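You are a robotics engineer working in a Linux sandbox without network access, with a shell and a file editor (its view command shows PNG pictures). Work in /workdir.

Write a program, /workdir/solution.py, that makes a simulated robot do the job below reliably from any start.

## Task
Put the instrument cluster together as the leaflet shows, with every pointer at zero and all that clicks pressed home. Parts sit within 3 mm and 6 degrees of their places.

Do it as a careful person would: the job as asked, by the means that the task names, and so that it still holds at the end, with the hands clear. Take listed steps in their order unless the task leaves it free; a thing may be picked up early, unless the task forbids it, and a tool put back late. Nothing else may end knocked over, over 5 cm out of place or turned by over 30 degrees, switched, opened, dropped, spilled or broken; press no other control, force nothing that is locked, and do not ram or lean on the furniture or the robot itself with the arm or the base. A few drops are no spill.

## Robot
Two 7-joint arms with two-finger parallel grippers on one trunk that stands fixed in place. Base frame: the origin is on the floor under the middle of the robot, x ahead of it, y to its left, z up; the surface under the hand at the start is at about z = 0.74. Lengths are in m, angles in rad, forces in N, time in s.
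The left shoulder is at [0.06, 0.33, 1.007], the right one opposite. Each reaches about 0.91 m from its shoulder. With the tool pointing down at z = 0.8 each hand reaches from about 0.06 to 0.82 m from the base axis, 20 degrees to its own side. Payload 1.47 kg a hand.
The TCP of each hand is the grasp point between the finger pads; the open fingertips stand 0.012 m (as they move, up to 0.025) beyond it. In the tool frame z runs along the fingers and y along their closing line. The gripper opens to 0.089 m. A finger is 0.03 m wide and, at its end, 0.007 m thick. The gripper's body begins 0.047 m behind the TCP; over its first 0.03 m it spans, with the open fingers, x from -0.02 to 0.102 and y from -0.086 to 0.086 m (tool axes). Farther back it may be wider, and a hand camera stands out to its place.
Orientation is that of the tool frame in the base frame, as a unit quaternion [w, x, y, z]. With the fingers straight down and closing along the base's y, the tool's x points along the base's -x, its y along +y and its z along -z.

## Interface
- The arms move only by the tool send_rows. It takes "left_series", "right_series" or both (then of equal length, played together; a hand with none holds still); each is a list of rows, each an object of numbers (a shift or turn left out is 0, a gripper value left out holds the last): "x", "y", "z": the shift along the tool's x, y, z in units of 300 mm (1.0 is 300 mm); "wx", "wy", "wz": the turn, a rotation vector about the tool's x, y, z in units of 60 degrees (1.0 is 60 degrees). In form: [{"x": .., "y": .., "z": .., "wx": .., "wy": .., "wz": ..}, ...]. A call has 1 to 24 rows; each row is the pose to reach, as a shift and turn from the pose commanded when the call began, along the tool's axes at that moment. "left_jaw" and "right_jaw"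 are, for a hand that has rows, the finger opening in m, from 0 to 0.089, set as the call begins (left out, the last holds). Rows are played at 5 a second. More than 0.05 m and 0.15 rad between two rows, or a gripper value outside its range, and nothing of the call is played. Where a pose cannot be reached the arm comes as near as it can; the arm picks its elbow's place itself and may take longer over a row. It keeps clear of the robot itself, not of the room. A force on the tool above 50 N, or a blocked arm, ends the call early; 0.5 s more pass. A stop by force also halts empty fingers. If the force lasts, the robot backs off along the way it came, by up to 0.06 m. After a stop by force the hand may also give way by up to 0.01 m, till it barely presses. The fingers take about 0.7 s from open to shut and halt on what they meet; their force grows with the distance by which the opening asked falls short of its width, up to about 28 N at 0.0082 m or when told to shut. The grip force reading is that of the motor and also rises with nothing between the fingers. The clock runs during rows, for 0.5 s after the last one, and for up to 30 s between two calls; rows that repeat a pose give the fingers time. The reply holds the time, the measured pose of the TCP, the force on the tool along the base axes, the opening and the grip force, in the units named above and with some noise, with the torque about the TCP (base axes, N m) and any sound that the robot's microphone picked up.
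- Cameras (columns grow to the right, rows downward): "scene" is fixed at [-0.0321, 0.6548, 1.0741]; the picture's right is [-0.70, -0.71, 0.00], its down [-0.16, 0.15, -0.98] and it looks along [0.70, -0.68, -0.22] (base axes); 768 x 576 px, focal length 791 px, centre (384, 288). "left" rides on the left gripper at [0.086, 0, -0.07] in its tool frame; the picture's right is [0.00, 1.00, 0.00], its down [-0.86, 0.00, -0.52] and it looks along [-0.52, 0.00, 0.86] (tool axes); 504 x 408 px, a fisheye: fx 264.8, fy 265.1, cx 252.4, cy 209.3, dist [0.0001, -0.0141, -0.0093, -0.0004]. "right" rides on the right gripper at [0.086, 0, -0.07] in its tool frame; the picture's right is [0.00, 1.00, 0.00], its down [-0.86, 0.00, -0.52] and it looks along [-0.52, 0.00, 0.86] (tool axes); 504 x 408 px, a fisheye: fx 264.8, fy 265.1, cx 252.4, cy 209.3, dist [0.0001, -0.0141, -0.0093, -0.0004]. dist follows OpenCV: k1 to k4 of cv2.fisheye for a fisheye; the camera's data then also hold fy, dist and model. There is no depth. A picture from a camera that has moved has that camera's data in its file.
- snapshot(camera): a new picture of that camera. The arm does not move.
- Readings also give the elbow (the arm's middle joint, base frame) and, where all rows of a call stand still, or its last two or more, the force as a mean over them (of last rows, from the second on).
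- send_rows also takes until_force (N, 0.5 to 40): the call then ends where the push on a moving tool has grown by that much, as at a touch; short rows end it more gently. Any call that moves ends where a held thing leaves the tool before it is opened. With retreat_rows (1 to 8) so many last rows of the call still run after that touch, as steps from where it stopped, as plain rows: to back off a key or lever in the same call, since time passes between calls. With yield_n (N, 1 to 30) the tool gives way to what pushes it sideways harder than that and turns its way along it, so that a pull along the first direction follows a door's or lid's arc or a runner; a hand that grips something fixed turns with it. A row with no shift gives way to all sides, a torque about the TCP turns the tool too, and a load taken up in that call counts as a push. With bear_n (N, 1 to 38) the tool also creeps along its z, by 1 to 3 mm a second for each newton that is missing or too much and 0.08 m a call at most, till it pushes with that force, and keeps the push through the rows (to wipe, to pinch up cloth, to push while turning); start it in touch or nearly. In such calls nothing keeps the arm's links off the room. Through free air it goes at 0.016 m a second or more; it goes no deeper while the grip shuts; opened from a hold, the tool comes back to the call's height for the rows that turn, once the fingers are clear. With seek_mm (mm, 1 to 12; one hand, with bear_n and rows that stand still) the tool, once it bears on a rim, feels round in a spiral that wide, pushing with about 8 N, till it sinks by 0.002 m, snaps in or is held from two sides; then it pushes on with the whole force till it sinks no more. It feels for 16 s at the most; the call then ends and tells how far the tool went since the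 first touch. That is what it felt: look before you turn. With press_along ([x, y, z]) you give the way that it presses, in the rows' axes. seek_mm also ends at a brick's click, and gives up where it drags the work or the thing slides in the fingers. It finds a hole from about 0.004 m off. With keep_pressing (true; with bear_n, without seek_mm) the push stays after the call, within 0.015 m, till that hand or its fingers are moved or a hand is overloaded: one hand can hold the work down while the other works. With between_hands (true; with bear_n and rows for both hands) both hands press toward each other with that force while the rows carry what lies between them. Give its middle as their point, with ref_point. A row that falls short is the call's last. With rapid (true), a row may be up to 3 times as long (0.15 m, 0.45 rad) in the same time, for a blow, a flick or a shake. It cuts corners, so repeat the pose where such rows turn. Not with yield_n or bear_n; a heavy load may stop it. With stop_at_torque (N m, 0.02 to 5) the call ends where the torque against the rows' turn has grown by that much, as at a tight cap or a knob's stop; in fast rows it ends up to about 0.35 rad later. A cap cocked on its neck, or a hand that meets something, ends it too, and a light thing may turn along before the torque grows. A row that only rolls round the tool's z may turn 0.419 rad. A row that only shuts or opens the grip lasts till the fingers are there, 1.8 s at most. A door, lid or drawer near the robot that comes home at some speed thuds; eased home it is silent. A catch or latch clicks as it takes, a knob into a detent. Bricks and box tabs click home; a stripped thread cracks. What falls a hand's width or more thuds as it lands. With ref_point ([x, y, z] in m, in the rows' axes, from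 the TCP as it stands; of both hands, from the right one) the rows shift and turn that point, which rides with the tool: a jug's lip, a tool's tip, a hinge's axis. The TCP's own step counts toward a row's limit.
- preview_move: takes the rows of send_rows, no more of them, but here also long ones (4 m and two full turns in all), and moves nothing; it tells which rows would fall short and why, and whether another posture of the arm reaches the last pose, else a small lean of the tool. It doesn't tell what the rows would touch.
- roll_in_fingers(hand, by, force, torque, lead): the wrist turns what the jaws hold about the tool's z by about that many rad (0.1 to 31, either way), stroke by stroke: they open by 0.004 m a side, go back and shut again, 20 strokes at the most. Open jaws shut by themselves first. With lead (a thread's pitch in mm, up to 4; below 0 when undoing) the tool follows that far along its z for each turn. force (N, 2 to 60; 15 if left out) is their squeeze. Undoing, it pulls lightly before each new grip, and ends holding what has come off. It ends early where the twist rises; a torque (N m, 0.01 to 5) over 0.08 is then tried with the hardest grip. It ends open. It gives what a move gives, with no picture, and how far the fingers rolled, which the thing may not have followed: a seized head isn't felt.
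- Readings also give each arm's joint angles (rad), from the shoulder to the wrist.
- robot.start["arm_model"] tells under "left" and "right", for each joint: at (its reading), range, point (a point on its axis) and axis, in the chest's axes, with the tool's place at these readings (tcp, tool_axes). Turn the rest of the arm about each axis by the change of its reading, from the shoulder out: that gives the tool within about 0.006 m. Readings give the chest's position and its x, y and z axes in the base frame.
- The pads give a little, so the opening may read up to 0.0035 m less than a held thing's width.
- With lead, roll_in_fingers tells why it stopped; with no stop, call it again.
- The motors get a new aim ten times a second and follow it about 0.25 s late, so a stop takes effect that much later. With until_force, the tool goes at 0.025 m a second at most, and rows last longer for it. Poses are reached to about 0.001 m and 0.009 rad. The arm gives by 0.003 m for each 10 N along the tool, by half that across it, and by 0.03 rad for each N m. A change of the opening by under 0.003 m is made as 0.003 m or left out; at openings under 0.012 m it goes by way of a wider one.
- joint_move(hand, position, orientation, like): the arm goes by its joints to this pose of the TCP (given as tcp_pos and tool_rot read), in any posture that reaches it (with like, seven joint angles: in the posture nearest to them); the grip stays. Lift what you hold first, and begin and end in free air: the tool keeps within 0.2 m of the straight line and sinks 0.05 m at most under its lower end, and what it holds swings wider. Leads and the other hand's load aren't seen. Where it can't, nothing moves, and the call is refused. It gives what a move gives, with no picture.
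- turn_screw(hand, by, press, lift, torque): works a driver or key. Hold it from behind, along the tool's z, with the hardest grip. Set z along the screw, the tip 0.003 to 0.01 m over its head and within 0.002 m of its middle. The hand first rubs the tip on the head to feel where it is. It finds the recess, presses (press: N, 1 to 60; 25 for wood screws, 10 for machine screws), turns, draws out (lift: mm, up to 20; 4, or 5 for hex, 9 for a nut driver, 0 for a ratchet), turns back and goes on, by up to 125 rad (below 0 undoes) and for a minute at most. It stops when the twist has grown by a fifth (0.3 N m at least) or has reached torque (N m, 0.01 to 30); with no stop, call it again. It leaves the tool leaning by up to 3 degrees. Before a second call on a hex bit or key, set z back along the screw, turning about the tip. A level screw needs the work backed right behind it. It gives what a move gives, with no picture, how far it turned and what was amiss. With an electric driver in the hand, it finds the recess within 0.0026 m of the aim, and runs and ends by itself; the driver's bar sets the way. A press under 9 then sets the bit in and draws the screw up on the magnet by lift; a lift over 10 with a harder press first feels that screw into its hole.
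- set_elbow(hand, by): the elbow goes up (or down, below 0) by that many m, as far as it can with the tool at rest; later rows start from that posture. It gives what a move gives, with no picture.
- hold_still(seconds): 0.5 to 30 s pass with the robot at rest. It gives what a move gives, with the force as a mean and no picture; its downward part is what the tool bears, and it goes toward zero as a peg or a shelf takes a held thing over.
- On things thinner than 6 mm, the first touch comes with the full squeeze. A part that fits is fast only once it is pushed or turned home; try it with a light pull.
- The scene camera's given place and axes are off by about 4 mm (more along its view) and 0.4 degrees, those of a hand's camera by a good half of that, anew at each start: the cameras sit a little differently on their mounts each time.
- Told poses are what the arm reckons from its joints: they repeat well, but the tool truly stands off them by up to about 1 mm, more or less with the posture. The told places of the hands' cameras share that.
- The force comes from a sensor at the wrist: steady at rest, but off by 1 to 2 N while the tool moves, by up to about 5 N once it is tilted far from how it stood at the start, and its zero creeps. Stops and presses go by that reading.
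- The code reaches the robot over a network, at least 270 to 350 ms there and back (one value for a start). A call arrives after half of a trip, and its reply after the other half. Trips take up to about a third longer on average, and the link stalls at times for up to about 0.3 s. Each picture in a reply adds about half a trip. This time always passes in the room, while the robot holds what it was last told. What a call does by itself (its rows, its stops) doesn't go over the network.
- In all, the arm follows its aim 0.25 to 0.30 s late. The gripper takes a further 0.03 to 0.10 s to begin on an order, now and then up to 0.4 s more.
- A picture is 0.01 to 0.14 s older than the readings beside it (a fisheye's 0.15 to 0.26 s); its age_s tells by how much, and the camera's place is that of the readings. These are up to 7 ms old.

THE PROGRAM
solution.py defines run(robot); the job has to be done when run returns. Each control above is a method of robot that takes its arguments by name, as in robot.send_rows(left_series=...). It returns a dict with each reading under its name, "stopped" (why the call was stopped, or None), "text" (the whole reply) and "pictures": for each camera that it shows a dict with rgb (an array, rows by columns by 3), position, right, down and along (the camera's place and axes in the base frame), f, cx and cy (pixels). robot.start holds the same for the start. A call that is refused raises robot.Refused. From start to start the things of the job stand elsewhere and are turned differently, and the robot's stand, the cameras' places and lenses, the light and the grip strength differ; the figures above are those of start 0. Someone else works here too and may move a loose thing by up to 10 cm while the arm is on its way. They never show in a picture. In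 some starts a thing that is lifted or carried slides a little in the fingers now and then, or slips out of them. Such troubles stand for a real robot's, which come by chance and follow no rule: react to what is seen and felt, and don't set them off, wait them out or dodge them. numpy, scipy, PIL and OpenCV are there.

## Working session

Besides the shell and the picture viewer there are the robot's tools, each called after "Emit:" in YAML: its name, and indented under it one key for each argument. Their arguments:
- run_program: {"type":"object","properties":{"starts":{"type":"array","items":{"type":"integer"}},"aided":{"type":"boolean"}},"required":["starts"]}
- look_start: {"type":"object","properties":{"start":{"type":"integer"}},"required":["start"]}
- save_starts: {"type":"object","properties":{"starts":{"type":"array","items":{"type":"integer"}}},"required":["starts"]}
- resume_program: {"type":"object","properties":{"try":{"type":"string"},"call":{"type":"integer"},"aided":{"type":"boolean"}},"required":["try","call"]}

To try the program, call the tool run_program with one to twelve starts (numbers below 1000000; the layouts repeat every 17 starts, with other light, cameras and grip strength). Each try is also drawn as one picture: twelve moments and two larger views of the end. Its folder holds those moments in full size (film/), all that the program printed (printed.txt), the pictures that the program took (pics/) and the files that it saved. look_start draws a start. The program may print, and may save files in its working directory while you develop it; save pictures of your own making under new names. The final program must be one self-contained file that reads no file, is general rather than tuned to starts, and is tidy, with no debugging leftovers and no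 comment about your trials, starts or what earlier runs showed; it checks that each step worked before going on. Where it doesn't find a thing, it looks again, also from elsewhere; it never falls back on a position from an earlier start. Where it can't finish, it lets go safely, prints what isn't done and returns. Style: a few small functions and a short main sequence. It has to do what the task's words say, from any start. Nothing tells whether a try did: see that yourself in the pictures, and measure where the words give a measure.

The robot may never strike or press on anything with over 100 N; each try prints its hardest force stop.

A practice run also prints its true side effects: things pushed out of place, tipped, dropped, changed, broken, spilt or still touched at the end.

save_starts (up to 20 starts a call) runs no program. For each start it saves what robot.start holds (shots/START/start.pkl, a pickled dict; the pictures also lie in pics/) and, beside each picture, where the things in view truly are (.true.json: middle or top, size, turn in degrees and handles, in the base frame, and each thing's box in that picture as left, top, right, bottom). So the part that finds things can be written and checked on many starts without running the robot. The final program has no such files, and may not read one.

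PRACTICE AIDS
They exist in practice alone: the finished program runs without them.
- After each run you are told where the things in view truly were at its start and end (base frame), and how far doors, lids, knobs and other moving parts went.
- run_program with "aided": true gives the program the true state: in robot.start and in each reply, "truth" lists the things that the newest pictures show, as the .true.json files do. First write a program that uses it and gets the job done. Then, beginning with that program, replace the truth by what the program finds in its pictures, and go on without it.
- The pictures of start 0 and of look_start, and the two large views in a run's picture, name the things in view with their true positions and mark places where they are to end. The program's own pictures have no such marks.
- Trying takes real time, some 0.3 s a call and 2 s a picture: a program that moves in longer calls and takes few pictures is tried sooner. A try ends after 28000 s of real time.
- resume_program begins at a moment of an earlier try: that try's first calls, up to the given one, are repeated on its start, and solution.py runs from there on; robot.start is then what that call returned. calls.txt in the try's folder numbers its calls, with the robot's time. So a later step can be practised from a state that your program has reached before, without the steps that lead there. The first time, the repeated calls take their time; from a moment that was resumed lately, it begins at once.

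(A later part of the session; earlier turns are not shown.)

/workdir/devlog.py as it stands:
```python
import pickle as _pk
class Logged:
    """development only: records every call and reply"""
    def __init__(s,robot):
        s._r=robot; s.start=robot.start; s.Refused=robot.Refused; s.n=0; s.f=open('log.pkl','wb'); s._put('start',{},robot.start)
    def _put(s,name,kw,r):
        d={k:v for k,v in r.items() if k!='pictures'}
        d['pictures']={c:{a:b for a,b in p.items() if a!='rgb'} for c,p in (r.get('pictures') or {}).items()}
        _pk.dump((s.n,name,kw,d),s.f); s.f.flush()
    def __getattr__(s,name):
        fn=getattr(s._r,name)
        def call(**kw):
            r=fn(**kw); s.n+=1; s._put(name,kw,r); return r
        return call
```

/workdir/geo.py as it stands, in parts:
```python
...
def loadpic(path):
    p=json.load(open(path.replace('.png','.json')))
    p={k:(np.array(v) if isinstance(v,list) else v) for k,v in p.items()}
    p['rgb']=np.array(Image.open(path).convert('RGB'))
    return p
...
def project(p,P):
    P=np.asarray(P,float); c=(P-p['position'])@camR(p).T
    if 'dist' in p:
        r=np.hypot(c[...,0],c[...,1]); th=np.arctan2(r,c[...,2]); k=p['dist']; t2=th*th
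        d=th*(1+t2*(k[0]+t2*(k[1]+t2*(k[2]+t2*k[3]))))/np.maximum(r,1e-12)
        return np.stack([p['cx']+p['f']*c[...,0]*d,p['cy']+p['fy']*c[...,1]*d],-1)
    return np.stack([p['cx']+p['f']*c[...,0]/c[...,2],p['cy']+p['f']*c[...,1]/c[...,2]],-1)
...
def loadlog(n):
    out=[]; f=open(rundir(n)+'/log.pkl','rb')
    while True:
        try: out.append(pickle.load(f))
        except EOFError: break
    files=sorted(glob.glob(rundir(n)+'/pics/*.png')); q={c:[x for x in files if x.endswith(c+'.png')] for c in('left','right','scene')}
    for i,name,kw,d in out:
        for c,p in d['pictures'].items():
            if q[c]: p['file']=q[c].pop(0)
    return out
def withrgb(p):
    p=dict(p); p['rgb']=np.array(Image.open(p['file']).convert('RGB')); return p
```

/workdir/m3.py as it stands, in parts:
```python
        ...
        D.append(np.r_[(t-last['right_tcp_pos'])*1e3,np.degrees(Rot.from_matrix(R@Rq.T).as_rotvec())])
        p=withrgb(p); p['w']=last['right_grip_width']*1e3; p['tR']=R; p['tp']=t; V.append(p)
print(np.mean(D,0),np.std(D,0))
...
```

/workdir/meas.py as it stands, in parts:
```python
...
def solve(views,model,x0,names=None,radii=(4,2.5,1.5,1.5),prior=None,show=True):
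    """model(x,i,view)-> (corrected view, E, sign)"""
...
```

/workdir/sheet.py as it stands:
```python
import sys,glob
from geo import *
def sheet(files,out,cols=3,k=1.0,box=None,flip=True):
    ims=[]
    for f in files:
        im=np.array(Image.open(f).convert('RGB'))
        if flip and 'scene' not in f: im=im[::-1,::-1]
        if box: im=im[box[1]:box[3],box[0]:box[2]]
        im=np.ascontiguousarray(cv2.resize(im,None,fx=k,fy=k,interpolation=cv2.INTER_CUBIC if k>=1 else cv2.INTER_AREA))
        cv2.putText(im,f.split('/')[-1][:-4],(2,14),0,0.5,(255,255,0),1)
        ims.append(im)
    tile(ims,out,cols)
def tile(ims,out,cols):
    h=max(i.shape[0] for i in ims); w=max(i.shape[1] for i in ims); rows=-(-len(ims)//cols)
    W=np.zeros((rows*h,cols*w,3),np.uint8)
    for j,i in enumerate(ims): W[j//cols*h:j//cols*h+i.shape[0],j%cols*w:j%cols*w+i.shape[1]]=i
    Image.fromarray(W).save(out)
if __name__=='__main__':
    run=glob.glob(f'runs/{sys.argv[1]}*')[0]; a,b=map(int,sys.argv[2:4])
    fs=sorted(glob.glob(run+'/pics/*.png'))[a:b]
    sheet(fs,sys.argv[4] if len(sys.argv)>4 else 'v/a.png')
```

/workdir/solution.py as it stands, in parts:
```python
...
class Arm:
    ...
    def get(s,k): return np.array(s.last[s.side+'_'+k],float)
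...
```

View /workdir/v/a.png

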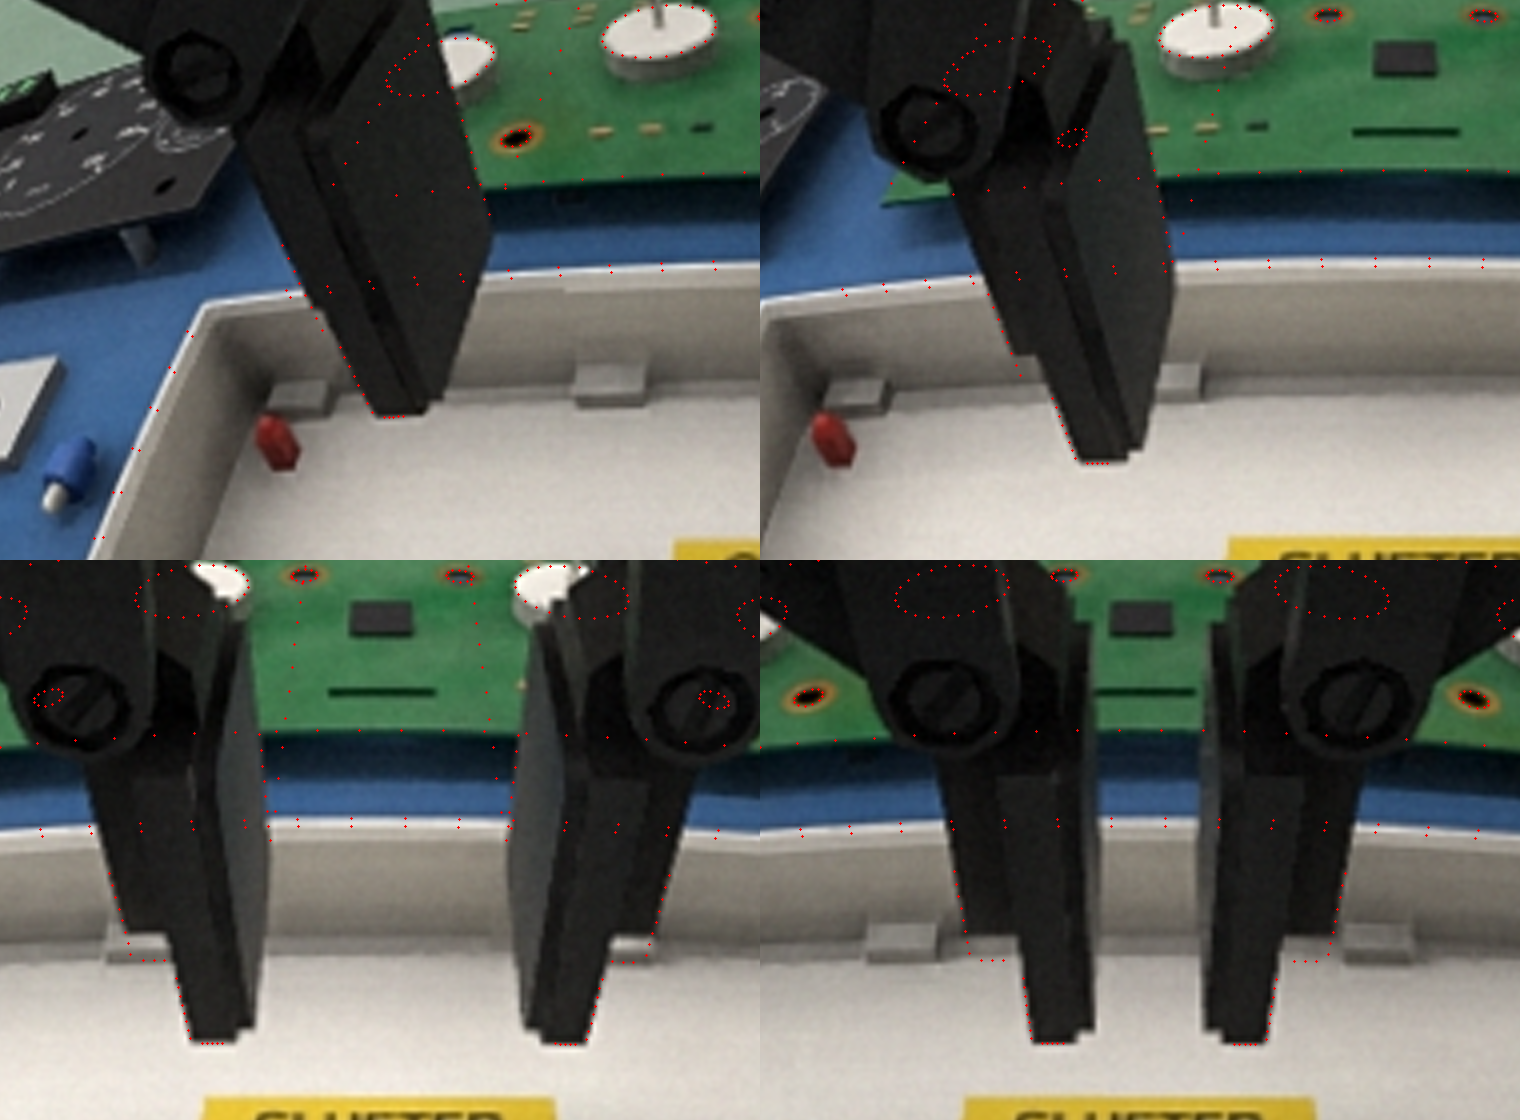

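```bash
cd /workdir; mkdir -p src
cat > src/10_base.py <<'EOF'
"""Puts the instrument cluster together in the order of the leaflet.

Poses are 4x4 matrices. Part frames have x to the right and y to the rear of the
finished cluster and z up; their measures are given in mm.
"""
import cv2
import numpy as np
from scipy import ndimage
from scipy.spatial.transform import Rotation

MM = 1e-3


class Trouble(Exception):
    """A step did not work out."""


# ---------------------------------------------------------------- poses

def pose(position=(0, 0, 0), rotation=np.eye(3)):
    T = np.eye(4)
    T[:3, :3], T[:3, 3] = rotation, position
    return T


def shift(x=0.0, y=0.0, z=0.0):
    """A shift in mm."""
    return pose(np.array([x, y, z]) * MM)


def spin(vector):
    """A turn by a rotation vector in rad."""
    return pose(rotation=cv2.Rodrigues(np.array(vector, float))[0])


def turn(x=0.0, y=0.0, z=0.0):
    """A turn by a rotation vector in degrees."""
    return spin(np.radians([x, y, z]))


def inv(T):
    return pose(-T[:3, :3].T @ T[:3, 3], T[:3, :3].T)


def apply(T, points):
    return np.asarray(points) @ T[:3, :3].T + T[:3, 3]


def rotvec(T):
    return Rotation.from_matrix(T[:3, :3]).as_rotvec()


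def unit(v):
    return v / (np.linalg.norm(v, axis=-1, keepdims=True) + 1e-12)


def heading(T):
    return np.degrees(np.arctan2(T[1, 0], T[0, 0]))


def level(T):
    return pose(T[:3, 3]) @ turn(z=heading(T))


def apart(A, B):
    """The distance in mm and the angle in degrees between two poses."""
    return np.linalg.norm(A[:3, 3] - B[:3, 3]) / MM, np.degrees(np.linalg.norm(rotvec(inv(A) @ B)))


def blend(A, B, t):
    T = A @ spin(rotvec(inv(A) @ B) * t)
    T[:3, 3] = A[:3, 3] + t * (B[:3, 3] - A[:3, 3])
    return T


DOWN = turn(y=180)
CAMERA = shift(86, 0, -70) @ turn(y=-31) @ turn(z=90)


def hand_at(position, yaw=0.0, lean=0.0):
    """A tool pose pointing down; at yaw 0 its camera is on the robot's side, and lean tips it forward."""
    return pose(position) @ turn(z=yaw) @ turn(y=-lean) @ DOWN


def tip_length(width):
    """How far the fingertips stand beyond the TCP (mm) at this opening (mm)."""
    return np.sqrt(55 ** 2 - (width / 2 - 9) ** 2) - 29.9
EOF
cat > src/20_vision.py <<'EOF'


# ---------------------------------------------------------------- shapes

def line(a, b, sign=0, step=4.0):
    """Edge samples: point, tangent and contrast (1: brighter on the tangent's left seen from above)."""
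    a, b = np.array(a, float), np.array(b, float)
    n = max(2, int(np.linalg.norm(b - a) / step))
    t = np.linspace(0, 1, n + 2)[1:-1, None]
    return np.hstack([(a + t * (b - a)) * MM, np.tile([*unit(b - a), sign], (n, 1))])


def frame(x, y, z, w, h, sign=0, step=4.0):
    corners = [(x + i * w / 2, y + j * h / 2, z) for i, j in ((-1, -1), (1, -1), (1, 1), (-1, 1))]
    return np.vstack([line(corners[k - 1], corners[k], sign, step) for k in range(4)])


def ring(x, y, z, r, sign=0, n=16):
    a = np.arange(n) * 2 * np.pi / n
    c, s, one = np.cos(a), np.sin(a), np.ones(n)
    return np.stack([(x + r * c) * MM, (y + r * s) * MM, z * one * MM, -s, c, 0 * one, sign * one], 1)


class Box:
    def __init__(self, x, y, z):
        self.low, self.high = np.sort([x, y, z], 1).T * MM

    def span(self, origin, rays):
        """Where the rays enter and leave the solid."""
        rays = np.where(np.abs(rays) < 1e-9, 1e-9, rays)
        a, b = (self.low - origin) / rays, (self.high - origin) / rays
        return np.minimum(a, b).max(-1), np.maximum(a, b).min(-1)

    def distance(self, points):
        return np.linalg.norm(np.maximum(0, np.maximum(self.low - points, points - self.high)), axis=-1)

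    def outline(self, eye, step):
        (x0, y0, z0), (x1, y1, z1) = self.low / MM, self.high / MM
        return np.vstack([frame((x0 + x1) / 2, (y0 + y1) / 2, z, x1 - x0, y1 - y0, 0, step) for z in (z0, z1)]
                         + [line((x, y, z0), (x, y, z1), 0, step) for x in (x0, x1) for y in (y0, y1)])


class Rod:
    """An upright cylinder."""

    def __init__(self, x, y, z, r):
        self.centre, self.z, self.r = np.array([x, y]) * MM, np.array(z) * MM, r * MM

    def span(self, origin, rays):
        o, d = origin[:2] - self.centre, rays[..., :2]
        a, b = (d * d).sum(-1) + 1e-12, d @ o
        square = b * b - a * (o @ o - self.r ** 2)
        root = np.sqrt(np.abs(square)) * np.sign(square)
        ends = (self.z - origin[2]) / np.where(np.abs(rays[..., 2:]) < 1e-9, 1e-9, rays[..., 2:])
        return np.maximum((-b - root) / a, ends.min(-1)), np.minimum((-b + root) / a, ends.max(-1))

    def distance(self, points):
        side = np.linalg.norm(points[..., :2] - self.centre, axis=-1) - self.r
        end = np.maximum(self.z[0] - points[..., 2], points[..., 2] - self.z[1])
        return np.hypot(np.maximum(side, 0), np.maximum(end, 0))

    def outline(self, eye, step):
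        (x, y), (z0, z1), r = self.centre / MM, self.z / MM, self.r / MM
        edges = [ring(x, y, z, r, 0, max(12, int(6.3 * r / step))) for z in (z0, z1)]
        to_eye = eye[:2] - self.centre
        half = np.arccos(min(1.0, self.r / (np.linalg.norm(to_eye) + 1e-9)))
        for a in np.arctan2(to_eye[1], to_eye[0]) + np.array([-half, half]):
            p = (x + r * np.cos(a), y + r * np.sin(a))
            edges.append(line((*p, z0), (*p, z1), 0, step))
        return np.vstack(edges)


class Shape:
    """Solids, and the edges by which they are recognised: given marks and the outlines of some solids."""

    def __init__(self, solids, marks=(), outlined=(), step=1.5):
        self.solids, self.marks, self.outlined, self.step = [*solids, *outlined], list(marks), outlined, step

    def hides(self, eye, points, margin=0.6 * MM):
        depth = np.linalg.norm(points - eye, axis=-1)
        rays, hidden = (points - eye) / depth[..., None], np.zeros(depth.shape, bool)
        for solid in self.solids:
            enter, leave = solid.span(eye, rays)
            hidden |= (enter > 0) & (np.minimum(leave, depth) - enter > margin)
        return hidden

    def edges(self, eye):
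        edges = np.vstack(self.marks + [solid.outline(eye, self.step) for solid in self.outlined])
        return edges[~self.hides(eye, edges[:, :3])]

    def distance(self, points):
        return np.min([solid.distance(points) for solid in self.solids], 0)


def gripper_shape(width, grow=0.0):
    """The gripper in its tool frame, with the edges of the fingers that its camera sees."""
    h, t, g = width / 2, tip_length(width), grow
    solids, marks = [Box((-40, 38), (-54, 54), (-150, -44 + g))], []
    for s in (-1, 1):
        solids += [Box((-15.5 - g, 15.5 + g), (s * (h - g), s * (h + 7 + g)), (t - 42, t + g)),
                   Box((-8 - g, 8 + g), (s * h, s * (h + 13 + g)), (t - 42, t - 9 + g)),
                   Box((-16 - g, 16 + g), (s * (h - g - 2), s * (h / 2 + 52 + g)), (-60, t - 42 + g))]
        marks += [line((15.6, s * (h + 7), t - 14), (15.6, s * (h + 7), t), 0, 1.5),
                  line((15.6, s * (h + 2.8), t), (15.6, s * (h + 6.4), t), 0, 0.5)]
        if width > 25:
            marks += [line((-15, s * h, t - 0.9), (15, s * h, t - 0.9), 0, 2.0),
                      line((-15, s * h, t - 18), (-15, s * h, t - 0.9), 0, 2.0)]
    return Shape(solids, marks)


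# ---------------------------------------------------------------- pictures

class View:
    """A picture of a hand's camera, with the pose of the tool that took it."""

    def __init__(self, picture, hand):
        self.hand, self.width = hand, hand.width
        self.rgb = picture['rgb'].astype(np.float32)
        self.focal = np.array([picture['f'], picture['fy']])
        self.centre = np.array([picture['cx'], picture['cy']])
        self.dist = np.array([*picture['dist'][::-1], 1.0])
        axes = Rotation.from_matrix(np.array([picture[k] for k in ('right', 'down', 'along')]).T)
        self.tool = pose(picture['position'], axes.as_matrix()) @ inv(CAMERA)
        self.gripper = gripper_shape(self.width, grow=1.2)

    @property
    def camera(self):
        return self.tool @ self.hand.mount

    def project(self, points):
        """Pixels of points given in the camera's frame."""
        r = np.linalg.norm(points[..., :2], axis=-1) + 1e-12
        angle = np.arctan2(r, points[..., 2])
        return self.centre + self.focal * points[..., :2] * (angle * np.polyval(self.dist, angle ** 2) / r)[..., None]

    def colours(self, pixels, how=cv2.INTER_LINEAR):
        pixels = pixels.astype(np.float32)
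        return cv2.remap(self.rgb, pixels[..., 0], pixels[..., 1], how)

    def shows(self, points, past_gripper=True):
        """Which points of the camera's frame lie in the picture."""
        pixels, size = self.project(points), np.array(self.rgb.shape[1::-1])
        seen = ((pixels > 3) & (pixels < size - 4)).all(-1) & (unit(points)[..., 2] > 0.53)
        if past_gripper:
            mount = self.hand.mount
            seen &= ~self.gripper.hides(mount[:3, 3], apply(mount, points), 0.0)
        return seen

    def find_edges(self, T, edges, reach):
        """For each edge sample the strongest step in colour across it: pixel, normal and weight."""
        points = apply(T, edges[:, :3])
        pixels = self.project(points)
        along = unit(self.project(points + 1e-4 * edges[:, 3:6] @ T[:3, :3].T) - pixels)
        normal = along[:, ::-1] * (1, -1)
        offsets = np.arange(-reach - 1, reach + 1.01, 0.25)
        across = pixels[:, None] + offsets[:, None] * normal[:, None]
        profile = sum(self.colours(across + k * along[:, None], cv2.INTER_CUBIC) for k in (-1, 0, 1)) / 3
        step, offsets = profile[:, 6:] - profile[:, :-6], offsets[3:-3]
        strength = np.where(edges[:, 6:] == 0, np.linalg.norm(step, axis=2), edges[:, 6:] * step.sum(2) / 1.7)
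        before, here, after = strength[:, :-2], strength[:, 1:-1], strength[:, 2:]
        peaks = np.where((here >= before) & (here > after), here, 0) / (1 + (offsets[1:-1] / reach) ** 2)
        best = np.arange(len(edges)), peaks.argmax(1)
        a, b, c = before[best], here[best], after[best]
        offset = offsets[1:-1][best[1]] + 0.25 * np.clip((a - c) / (2 * (a - 2 * b + c) - 1e-6), -1, 1)
        return pixels + offset[:, None] * normal, normal, np.clip((peaks[best] - 5) / 20, 0, 1)


def fit_edges(pairs, place, spread, reaches):
    """Finds the parameters x for which shapes best match pictures.

    pairs holds (view, shape, other things in the way); place(x) gives each shape's pose in
    its camera, and spread how far each parameter is expected to be from zero.
    Returns x and the share of the edges that were found where they belong.
    """
    spread = np.asarray(spread, float)
    x, share = np.zeros(len(spread)), 0.0
    for reach in reaches:
        found = []
        for k, ((view, shape, others), T) in enumerate(zip(pairs, place(x))):
            if others is None:
                edges = np.vstack(shape.marks)
            else:
                edges = shape.edges(inv(T)[:3, 3])
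                points = apply(T, edges[:, :3])
                seen = view.shows(points)
                for other, where in others:
                    into = inv(where) @ view.camera
                    seen &= ~other.hides(into[:3, 3], apply(into, points))
                edges = edges[seen]
            if len(edges) > 3:
                found.append((k, view, edges[:, :3], *view.find_edges(T, edges, reach)))
        if not found:
            return x, 0.0

        def misses(x):
            poses = place(x)
            return np.concatenate([((view.project(apply(poses[k], points)) - pixels) * normal).sum(1)
                                   for k, view, points, pixels, normal, _ in found])
        clear = np.concatenate([f[-1] for f in found])
        miss, change = misses(x), np.zeros(len(x))
        slopes = np.stack([(misses(x + 0.01 * e) - miss) / 0.01 for e in np.eye(len(x))], 1)
        for scale in (0.6, 0.4, 0.25, 0.2, 0.2):
            weight = 4 * clear / (1 + ((miss + slopes @ change) / (scale * reach)) ** 2) ** 2
            change = -np.linalg.solve(slopes.T * weight @ slopes + np.diag(spread ** -2),
                                      slopes.T * weight @ miss + x / spread ** 2)
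        x = x + change
        share = np.mean((clear > 0.15) & (np.abs(miss + slopes @ change) < 0.7))
    return x, share


def nudge(x):
    return shift(*x[:3]) @ turn(*x[3:6])


FIXED = 1e-3
FLAT = (5, 5, 2, FIXED, FIXED, 4)
FREE = (5, 5, 5, 3, 3, 4)
WIDE, NARROW = (7, 5, 3.5, 2.5, 1.5, 1.5), (3, 2, 1.5, 1.5)


def locate(views, shape, guess, spread=FLAT, reaches=WIDE, others=()):
    """A part's pose near a guess, and how well it matches; spread is along and about the part's axes."""
    cameras = [inv(view.camera) @ guess for view in views]
    x, share = fit_edges([(view, shape, others) for view in views],
                         lambda x: [C @ nudge(x) for C in cameras], spread, reaches)
    return guess @ nudge(x), share
EOF
cat > src/30_hand.py <<'EOF'


# ---------------------------------------------------------------- arms

class Arm:
    """Forward and inverse kinematics from the robot's own arm model."""

    def __init__(self, start, side):
        model = start['arm_model'][side]
        self.chest = pose(start['chest position'], np.array(start['chest axes']).T)
        self.zero, self.limits = np.array(model['at']), np.array(model['range']).T
        self.points, self.axes = np.array(model['point']), unit(np.array(model['axis']))
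        self.tool = pose(model['tcp'], Rotation.from_matrix(np.array(model['tool_axes']).T).as_matrix())
        self.shoulder = apply(self.chest, self.points[0])
        self.sense = 1 if side == 'left' else -1

    def forward(self, q):
        """The tool's pose and its Jacobian."""
        T, points, axes = self.chest, [], []
        for point, axis, angle in zip(self.points, self.axes, q - self.zero):
            points.append(apply(T, point))
            axes.append(T[:3, :3] @ axis)
            joint = spin(axis * angle)
            joint[:3, 3] = point - joint[:3, :3] @ point
            T = T @ joint
        T = T @ self.tool
        return T, np.vstack([np.cross(axes, T[:3, 3] - points).T, np.transpose(axes)])

    def spare(self, T):
        """How much reach is left at this pose, in m."""
        to_shoulder = self.shoulder - apply(T, (0, 0, -0.247))
        along = to_shoulder @ T[:3, 2]
        return 0.648 - np.hypot(along, np.sqrt(max(to_shoulder @ to_shoulder - along ** 2, 0)) - 0.076)

    def posture(self, T):
        """Joint angles for a pose with the elbow up and clear of the joint limits, or None."""
        way = apply(T, (0, 0, -0.247)) - self.shoulder
        azimuth = np.arctan2(way[1], way[0])
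        roll = (self.sense * (np.arctan2(-T[1, 0], -T[0, 0]) - azimuth)) % (2 * np.pi) - np.pi
        low, high = self.limits[0] + 0.25, self.limits[1] - 0.25
        for last in (roll, -roll, 0.0):
            q = np.array([-self.sense * azimuth, 0.4, 0.0, 1.9, 0.0, 0.9, np.clip(last, low[6], high[6])])
            for step in range(40):
                now, jacobian = self.forward(q)
                error = np.r_[T[:3, 3] - now[:3, 3], 0.3 * rotvec(T @ inv(now))]
                jacobian[3:] *= 0.3
                wish = np.where((q < low) | (q > high), 0.1, [0, 0, 1e-2, 0, 0, 0, 0]) * (step < 30)
                goal = np.clip(q * [1, 1, 0, 1, 1, 1, 1], low, high)
                change = np.linalg.solve(jacobian.T @ jacobian + np.diag(wish ** 2 + 2e-4),
                                         jacobian.T @ error + wish ** 2 * (goal - q))
                q = q + change * min(1, 0.4 / (np.abs(change).max() + 1e-9))
            if np.linalg.norm(error) < 1e-3 and (q > low - 0.12).all() and (q < high + 0.12).all():
                return q
        return None


class Hand:
    """One arm with its gripper and camera."""

    def __init__(self, robot, side):
        self.robot, self.side, self.arm = robot, side, Arm(robot.start, side)
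        self.mount, self.heard = CAMERA, ''
        self.note(robot.start)
        self.aim = self.pose

    def note(self, reply):
        """Takes over the readings of a reply."""
        w, x, y, z = reply[self.side + '_tool_rot']
        self.pose = pose(reply[self.side + '_tcp_pos'], Rotation.from_quat([x, y, z, w]).as_matrix())
        self.force = np.array(reply[self.side + '_ft_force'])
        self.width = reply[self.side + '_grip_width'] / MM
        self.text, self.stopped = reply['text'], reply['stopped']

    def rows(self, path):
        steps = [inv(self.aim) @ T for T in path]
        return [dict(zip(('x', 'y', 'z', 'wx', 'wy', 'wz'),
                         np.r_[step[:3, 3] / 0.3, rotvec(step) / (np.pi / 3)].tolist())) for step in steps]

    def arrive(self, reply, goal, on_line=True):
        """Keeps track of the commanded pose after a move; tells whether the goal was reached."""
        self.note(reply)
        if 'out of reach' in self.text or not on_line:
            self.aim = self.pose
            return False
        if self.stopped:
            way = goal[:3, 3] - self.aim[:3, 3]
            done = (self.pose[:3, 3] - self.aim[:3, 3]) @ way / (way @ way + 1e-9)
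            goal = blend(self.aim, goal, np.clip(done, 0, 1))
        distance, angle = apart(goal, self.pose)
        self.aim = goal if distance < 8 and angle < 3 else self.pose
        return not self.stopped

    def move(self, goal, jaw=None, step=30.0, rest=0, **options):
        """Goes straight to a pose, by step mm a row, and rests there for some rows."""
        while True:
            distance, angle = apart(self.aim, goal)
            count = max(1, int(np.ceil(max(distance / step, angle / 7))))
            path = [blend(self.aim, goal, (k + 1) / count) for k in range(min(count, 24 - rest))]
            last = len(path) == count
            order = {self.side + '_series': self.rows(path + [goal] * (rest * last)), **options}
            if jaw is not None:
                order[self.side + '_jaw'] = float(np.clip(jaw * MM, 0, 0.089))
            reached = self.arrive(self.robot.send_rows(**order), path[-1], 'bear_n' not in options)
            if last or not reached:
                return reached

    def travel(self, goal):
        """Goes through free air by the joints."""
        q = self.arm.posture(goal)
        if q is None:
            raise Trouble('a pose is out of reach')
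        x, y, z, w = Rotation.from_matrix(goal[:3, :3]).as_quat()
        self.note(self.robot.joint_move(hand=self.side, position=goal[:3, 3].tolist(),
                                        orientation=[w, x, y, z], like=q.tolist()))
        self.aim = goal

    def jaw(self, width):
        self.move(self.aim, jaw=width, rest=2)

    def look(self):
        view = View(self.robot.snapshot(camera=self.side)['pictures'][self.side], self)
        self.pose = view.tool
        return view
EOF
cat > src/40_parts.py <<'EOF'


# ---------------------------------------------------------------- parts

def mirrored(*places):
    return [(s * x, y) for x, y in places for s in (-1, 1)]


SOCKETS, SPINDLES, SLOT, STEM = mirrored((21, 27), (79, -29)), mirrored((48, 6), (105, -2)), (0, -33), (108, -36)

HOUSING = Shape([Box((-128, 128), (s * 50, s * 52), (-30, 0)) for s in (-1, 1)]
                + [Box((s * 126, s * 128), (-52, 52), (-30, 0)) for s in (-1, 1)],
                [frame(0, 0, 0, 256, 104, 1), frame(0, 0, 0, 252, 100, -1)])
CIRCUIT = Shape([Box((-124, 124), (-48, 48), (-1.6, 0)), Rod(*STEM, (0, 50), 1.6)]
                + [Rod(*p, (0, 8), 14.4) for p in SPINDLES] + [Rod(*p, (8, 22), 1) for p in SPINDLES],
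                [frame(0, 0, 0, 248, 96, step=8), frame(*SLOT, 0, 24.8, 3.7, -1, 3)]
                + [ring(*p, 0, 3.6, -1, 12) for p in SOCKETS] + [ring(*p, 8, 14.5, 1, 24) for p in SPINDLES])
DIAL = Shape([Box((-124, 124), (-48, 48), (-2, 0)), Box((-14, 14), (29, 43), (0, 11))],
             [frame(0, 0, 0, 248, 96, step=6), frame(*SLOT, 0, 31.7, 13.7)]
             + [ring(*p, 0, r + d * 0.45, d, 24) for p, r in zip(SPINDLES, (37.75, 37.75, 16.75, 16.75))
                for d in (-1, 1)])


def calibrate(hand, views, housing, circuit):
    """Finds how the camera sits on its hand from its own fingers and the level housing and circuit board."""
    pairs = [(view, shape, others) for view in views
             for shape, others in ((gripper_shape(view.width), None), (HOUSING, ()), (CIRCUIT, ()))]
    start = hand.mount

    def place(x):
        mount = inv(start @ nudge(x))
        parts = [T @ shift(*p[:3]) @ turn(z=p[3]) for T, p in ((housing, x[6:10]), (circuit, x[10:14]))]
        return [mount @ T for view in views for T in (np.eye(4), *(inv(view.tool) @ part for part in parts))]
    x, share = fit_edges(pairs, place, [3, 3, 5, 0.4, 0.4, 0.4] + [6, 6, 6, 3] * 2, (14, 10) + WIDE)
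    hand.mount = start @ nudge(x)
    return x, share
EOF
cat > dev.py <<'EOF'
"""offline helpers: exec the sources, rebuild views from logs"""
import glob,sys,types
import numpy as np
from PIL import Image
import geo
from geo import loadlog,withrgb,rundir
from sheet import tile
np.set_printoptions(suppress=True,precision=3,linewidth=200)
for _f in sorted(glob.glob('/workdir/src/*.py')): exec(compile(open(_f).read(),_f,'exec'))
class FakeHand:
    def __init__(s,side): s.side=side; s.mount=CAMERA; s.width=88.9
def views_of(n,hands=None):
    hands=hands or {c:FakeHand(c) for c in('left','right')}; out=[]
    for i,name,kw,d in loadlog(n):
        for c in hands:
            if c+'_grip_width' in d: hands[c].width=d[c+'_grip_width']*1e3
            if c in d['pictures'] and 'file' in d['pictures'][c]:
                v=View(withrgb(d['pictures'][c]),hands[c]); v.call=i; v.side=c; v.truth=d.get('truth'); out.append(v)
    return out,hands
def at(x,y,z,yaw=-90): return pose((x,y,z))@turn(z=yaw)
def show(T): return np.r_[T[:3,3]*1e3,heading(T),np.degrees(np.arccos(np.clip(T[2,2],-1,1)))].round(2)
def overlay(v,items,k=3,crop=None,gamma=0.75):
    im=cv2.resize((255*(v.rgb/255)**gamma).astype(np.uint8),None,fx=k,fy=k,interpolation=cv2.INTER_CUBIC); px=[]
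    for j,(shape,T) in enumerate(items):
        C=inv(v.camera)@T; E=shape.edges(inv(C)[:3,3]); P=apply(C,E[:,:3]); ok=v.shows(P)
        for u,o in zip(v.project(P),ok):
            cv2.circle(im,(int((u[0]+.5)*k),int((u[1]+.5)*k)),1,[(255,0,0),(255,255,0),(0,255,255),(255,0,255)][j%4] if o else (90,90,255),-1)
        px.append(v.project(P).mean(0))
    if crop:
        im=np.pad(im,((crop,crop),(crop,crop),(0,0))); c=np.clip((px[0]*k).astype(int),0,[504*k,408*k])+crop; im=im[c[1]-crop//2:c[1]+crop//2,c[0]-crop//2:c[0]+crop//2]
    return np.ascontiguousarray(im[::-1,::-1])
EOF
cat > mk.sh <<'EOF'
#!/bin/bash
# mk.sh [experiment.py]: sources + dev logger + experiment -> solution.py
cd /workdir
if [ -z "$1" ]; then cat src/*.py > solution.py; else cat src/*.py devlog.py "$@" > solution.py; fi
python3 -m py_compile solution.py
EOF
chmod +x mk.sh
cat > t1.py <<'EOF'
from dev import *
import time,pickle
V,H=views_of(5); R=[v for v in V if v.side=='right']
for sel in ([1],[10,13],[16,17,19]):
    H['right'].mount=CAMERA; t=time.time()
    x,s=calibrate(H['right'],[R[i] for i in sel],at(.503,-.08,.778),at(.653,-.08,.7616)); print(x,s,time.time()-t)
st=pickle.load(open('shots/0/start.pkl','rb'))
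for side in('left','right'):
    A=Arm(st,side)
    err=[]
    for i,n,k,d in loadlog(5):
        if side+'_joint angles' in d: err.append(A.forward(np.array(d[side+'_joint angles']))[0][:3,3]-d[side+'_tcp_pos'])
    print(side,np.abs(err).max(0)*1e3)
    for yaw in (0,15,30,-15,-30,90,180,-90):
        T=hand_at((.5,.05*A.sense+.2*A.sense,.8),yaw); t=time.time(); print(yaw,A.posture(T),round(A.spare(T),3),round(time.time()-t,3))
    for x in(.76,.77,.775,.78,.79): T=hand_at((x,.33*A.sense,.78),90); print(x,A.posture(T),A.spare(T))
EOF
python3 t1.py
```

```text
[ 1.055 -0.274 -0.057 -0.351 -0.063 -0.134 -0.596 -0.355  0.222 -0.077 -0.058 -0.678 -0.038 -0.194] 0.978494623655914 0.131805419921875
[ 1.227 -0.349 -0.029 -0.389 -0.119 -0.048 -0.44  -0.106  0.162 -0.176  0.376 -0.712  0.218 -0.171] 0.9689578713968958 0.14145302772521973
[ 1.006 -1.097  1.363 -0.258 -0.057 -0.159 -0.53  -0.157 -1.564 -0.023 -0.215 -0.158 -1.975 -0.035] 0.9106317411402157 0.1663506031036377
left [0.468 0.87  0.494]
0 [-0.304  0.233  0.479  2.321 -0.185  0.62  -2.826] 0.275 0.012
15 [ 0.181  0.206  0.     2.325 -0.     0.611 -2.7  ] 0.275 0.011
30 [ 0.181  0.206  0.     2.325 -0.     0.611 -2.438] 0.275 0.012
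-15 [ 0.921  0.281 -0.734  2.316  0.316  0.639  2.83 ] 0.275 0.011
-30 [ 0.181  0.206  0.     2.325 -0.     0.611  2.798] 0.275 0.01
90 [ 0.181  0.206  0.     2.325 -0.     0.611 -1.391] 0.275 0.011
180 [ 0.181  0.206  0.     2.325 -0.     0.611  0.18 ] 0.275 0.011
-90 [ 0.181  0.206  0.     2.325 -0.     0.611  1.751] 0.275 0.01
0.76 [ 0.001  1.062  0.     0.953  0.     1.127 -1.571] 0.023647550054803346
0.77 [ 0.001  1.132  0.     0.825  0.     1.185 -1.571] 0.013652601621721772
0.775 [ 0.001  1.176  0.     0.743  0.     1.222 -1.571] 0.008655068162071067
0.78 [ 0.001  1.235  0.     0.636  0.     1.271 -1.571] 0.0036574964323089487
0.79 None -0.006337758330074106
right [0.894 1.005 0.761]
0 [-0.308  0.233  0.482  2.323 -0.185  0.62  -2.827] 0.275 0.012
15 [ 0.92   0.279 -0.734  2.317  0.315  0.639  2.83 ] 0.275 0.011
30 [ 0.179  0.206 -0.     2.326  0.     0.61   2.798] 0.275 0.011
-15 [ 0.179  0.205 -0.     2.326  0.     0.61  -2.7  ] 0.275 0.011
-30 [ 0.179  0.205 -0.     2.326  0.     0.61  -2.438] 0.275 0.011
90 [ 0.179  0.205 -0.     2.326  0.     0.61   1.75 ] 0.275 0.011
180 [ 0.179  0.205 -0.     2.326  0.     0.61   0.18 ] 0.275 0.01
-90 [ 0.179  0.205 -0.     2.326  0.     0.61  -1.391] 0.275 0.011
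0.76 [-0.     1.06  -0.     0.956  0.     1.126  1.571] 0.023911414500702333
0.77 [-0.     1.13   0.     0.828  0.     1.183  1.571] 0.013916470307505424
0.775 [-0.     1.174  0.     0.748  0.     1.22   1.571] 0.008918938893604733
0.78 [-0.     1.232  0.     0.642  0.     1.268  1.571] 0.00392136916216701
0.79 None -0.006073881740080611
```

```bash
cd /workdir; cat > t1.py <<'EOF'
from dev import *
V,H=views_of(5); R=[v for v in V if v.side=='right']
x,s=calibrate(H['right'],[R[i] for i in (1,10,11,12,13,14,15)],at(.503,-.08,.778),at(.653,-.08,.7616)); print(x,s)
for v in R[14:]:
    C=inv(H['right'].mount)
    x,s=fit_edges([(v,gripper_shape(v.width),None)],lambda x:[C@shift(*x)],[1e-3,3,3],WIDE)
    x2,s2=fit_edges([(v,gripper_shape(v.width),None)],lambda x:[C@shift(*x)],[3,3,3],WIDE)
    print(v.call,v.width,x,round(s,2),x2,round(s2,2))
EOF
python3 t1.py
```

```text
[ 0.926 -0.505 -0.009 -0.436 -0.022 -0.187 -0.626 -0.117  0.18  -0.001 -0.38  -0.5    0.187 -0.006] 0.948068397720076
27 88.9 [-0.    -0.02  -0.008] 0.92 [-0.02  -0.022 -0.011] 0.92
29 88.9 [ 0.    -0.018  0.056] 0.95 [ 0.111 -0.008  0.085] 0.92
31 88.9 [-0.     0.004 -0.038] 0.99 [-0.056 -0.003 -0.024] 1.0
34 60.1 [-0.    -0.021  0.16 ] 0.95 [-0.287 -0.018 -1.412] 0.64
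36 40.0 [-0.    -0.011 -1.68 ] 0.81 [-0.22  -0.035 -1.367] 0.88
38 29.9 [-0.    -0.012 -1.76 ] 0.95 [-0.059 -0.017 -1.682] 0.96
40 20.0 [-0.    -0.    -1.945] 1.0 [-0.286 -0.022 -1.57 ] 1.0
42 12.0 [-0.    -0.036 -1.855] 1.0 [-0.52  -0.04  -1.174] 1.0
44 6.0 [-0.    -0.018 -1.748] 1.0 [-0.326 -0.021 -1.31 ] 1.0
46 0.0 [-0.     0.914 -1.997] 0.75 [-0.39   0.022 -1.49 ] 0.78
64 0.0 [-0.    -1.009 -2.   ] 0.69 [-0.991 -0.93  -0.711] 0.72
70 12.0 [-0.    -0.043 -1.854] 1.0 [-0.498 -0.085 -1.201] 1.0
76 29.9 [-0.    -0.031 -1.736] 0.92 [-0.048 -0.027 -1.675] 0.94
82 60.1 [-0.    -0.021  0.262] 0.82 [-0.242 -0.026 -1.413] 0.62
88 88.9 [ 0.    -0.013  0.071] 0.85 [ 0.049 -0.01   0.071] 0.85
```

```bash
cd /workdir; cat > m4.py <<'EOF'
from meas import *
from dev import views_of, FakeHand, fit_edges, HOUSING, CIRCUIT, inv, nudge, shift, turn, at, CAMERA, WIDE, Shape, line, tip_length, overlay, tile, View, gripper_shape
V,H=views_of(5); R=[v for v in V if v.side=='right']; h=H['right']
W=[View(loadpic(f'runs/003_start0/pics/{n}_right.png'),h) for n in('003','006','008','011','013','016','018')]+[View(loadpic(f'runs/002_start0/pics/{n}_right.png'),h) for n in('032','035','037','040','028')]+[R[1],R[13]]
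pairs=[(v,s,()) for v in W for s in(HOUSING,CIRCUIT)]
def place(x):
    m=inv(CAMERA@nudge(x)); parts=[T@shift(*p[:3])@turn(z=p[3]) for T,p in((at(.503,-.08,.778),x[6:10]),(at(.653,-.08,.7616),x[10:14]))]
    return [m@inv(v.tool)@p for v in W for p in parts]
x,s=fit_edges(pairs,place,[1,3,5,1,1,1]+[6,6,6,3]*2,WIDE); print(x,s)
x[0]=1.0; h.mount=CAMERA@nudge(x); print(h.mount[:3,3]*1e3)
# measure single silhouette lines per opening
C=inv(h.mount)
for v in [R[i] for i in (15,16,17,18,19,20,21,22)]:
    w=v.width/2; t=tip_length(v.width); out=[]
    for name,f,d in (('tipz',lambda s:line((15.6,s*(w+3),t-1),(15.6,s*(w+6.2),t-1),0,.5),(0,0,1)),('outer',lambda s:line((15.6,s*(w+7),t-14),(15.6,s*(w+7),t-3),0,1),(0,1,0)),
        ('padfar',lambda s:line((-15,s*w,t-18),(-15,s*w,t-4),0,1),(0,1,0)),('padbot_near',lambda s:line((0,s*w,t-2),(12,s*w,t-2),0,1),(0,0,1)),('padbot_far',lambda s:line((-13,s*w,t-2),(0,s*w,t-2),0,1),(0,0,1))):
        r=[]
        for s in(-1,1):
            xx,sh=fit_edges([(v,Shape([],[f(s)]),None)],lambda x:[C@shift(*(np.array(d)*[1,s,1]*x[0]))],[30],(3,2,1.5,1.5,1.5)); r.append(xx[0])
        out.append(f'{name} {r[0]:.2f} {r[1]:.2f}')
    print(v.width,round(t,2),' | '.join(out))
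tile([overlay(R[i],[],6)[330:1080,x0:x0+750] for i,x0 in((15,500),(17,700))],'v/a.png',2)
EOF
python3 m4.py
```

```text
[ 1.24   1.78  -0.742 -0.117 -0.029 -0.2   -0.784  1.226  1.349  0.035 -0.477  1.12   1.782  0.006] 0.6660624370594159
[ 84.857   1.    -71.553]
88.9 12.15 tipz 0.40 -0.74 | outer -0.87 -0.70 | padfar -0.53 -0.40 | padbot_near -0.05 -0.17 | padbot_far -0.09 -0.21
88.9 12.15 tipz -2.01 -1.93 | outer -0.97 -0.72 | padfar -0.50 -0.31 | padbot_near -0.15 -0.30 | padbot_far -0.00 -0.11
60.1 20.91 tipz -3.55 -1.70 | outer -0.78 -0.67 | padfar -0.48 -0.37 | padbot_near 0.07 -0.18 | padbot_far 0.16 0.22
40.0 23.99 tipz -1.86 -1.62 | outer -0.56 -0.44 | padfar -0.13 -0.10 | padbot_near -0.59 -0.43 | padbot_far -0.13 -0.06
29.9 24.78 tipz -1.81 -1.58 | outer -0.41 -0.26 | padfar -0.05 -0.02 | padbot_near -0.82 -1.20 | padbot_far -0.61 -0.60
20.0 25.09 tipz 0.95 -1.82 | outer -0.41 -0.30 | padfar -0.05 -0.11 | padbot_near -1.14 -0.21 | padbot_far -0.49 0.74
12.0 25.02 tipz -1.72 -1.77 | outer -0.36 -0.28 | padfar 0.01 0.01 | padbot_near -1.12 -4.97 | padbot_far 1.23 1.23
6.0 24.77 tipz -1.67 -1.50 | outer -0.28 -0.18 | padfar -0.03 0.14 | padbot_near -4.29 -22.56 | padbot_far -6.33 -11.75
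```

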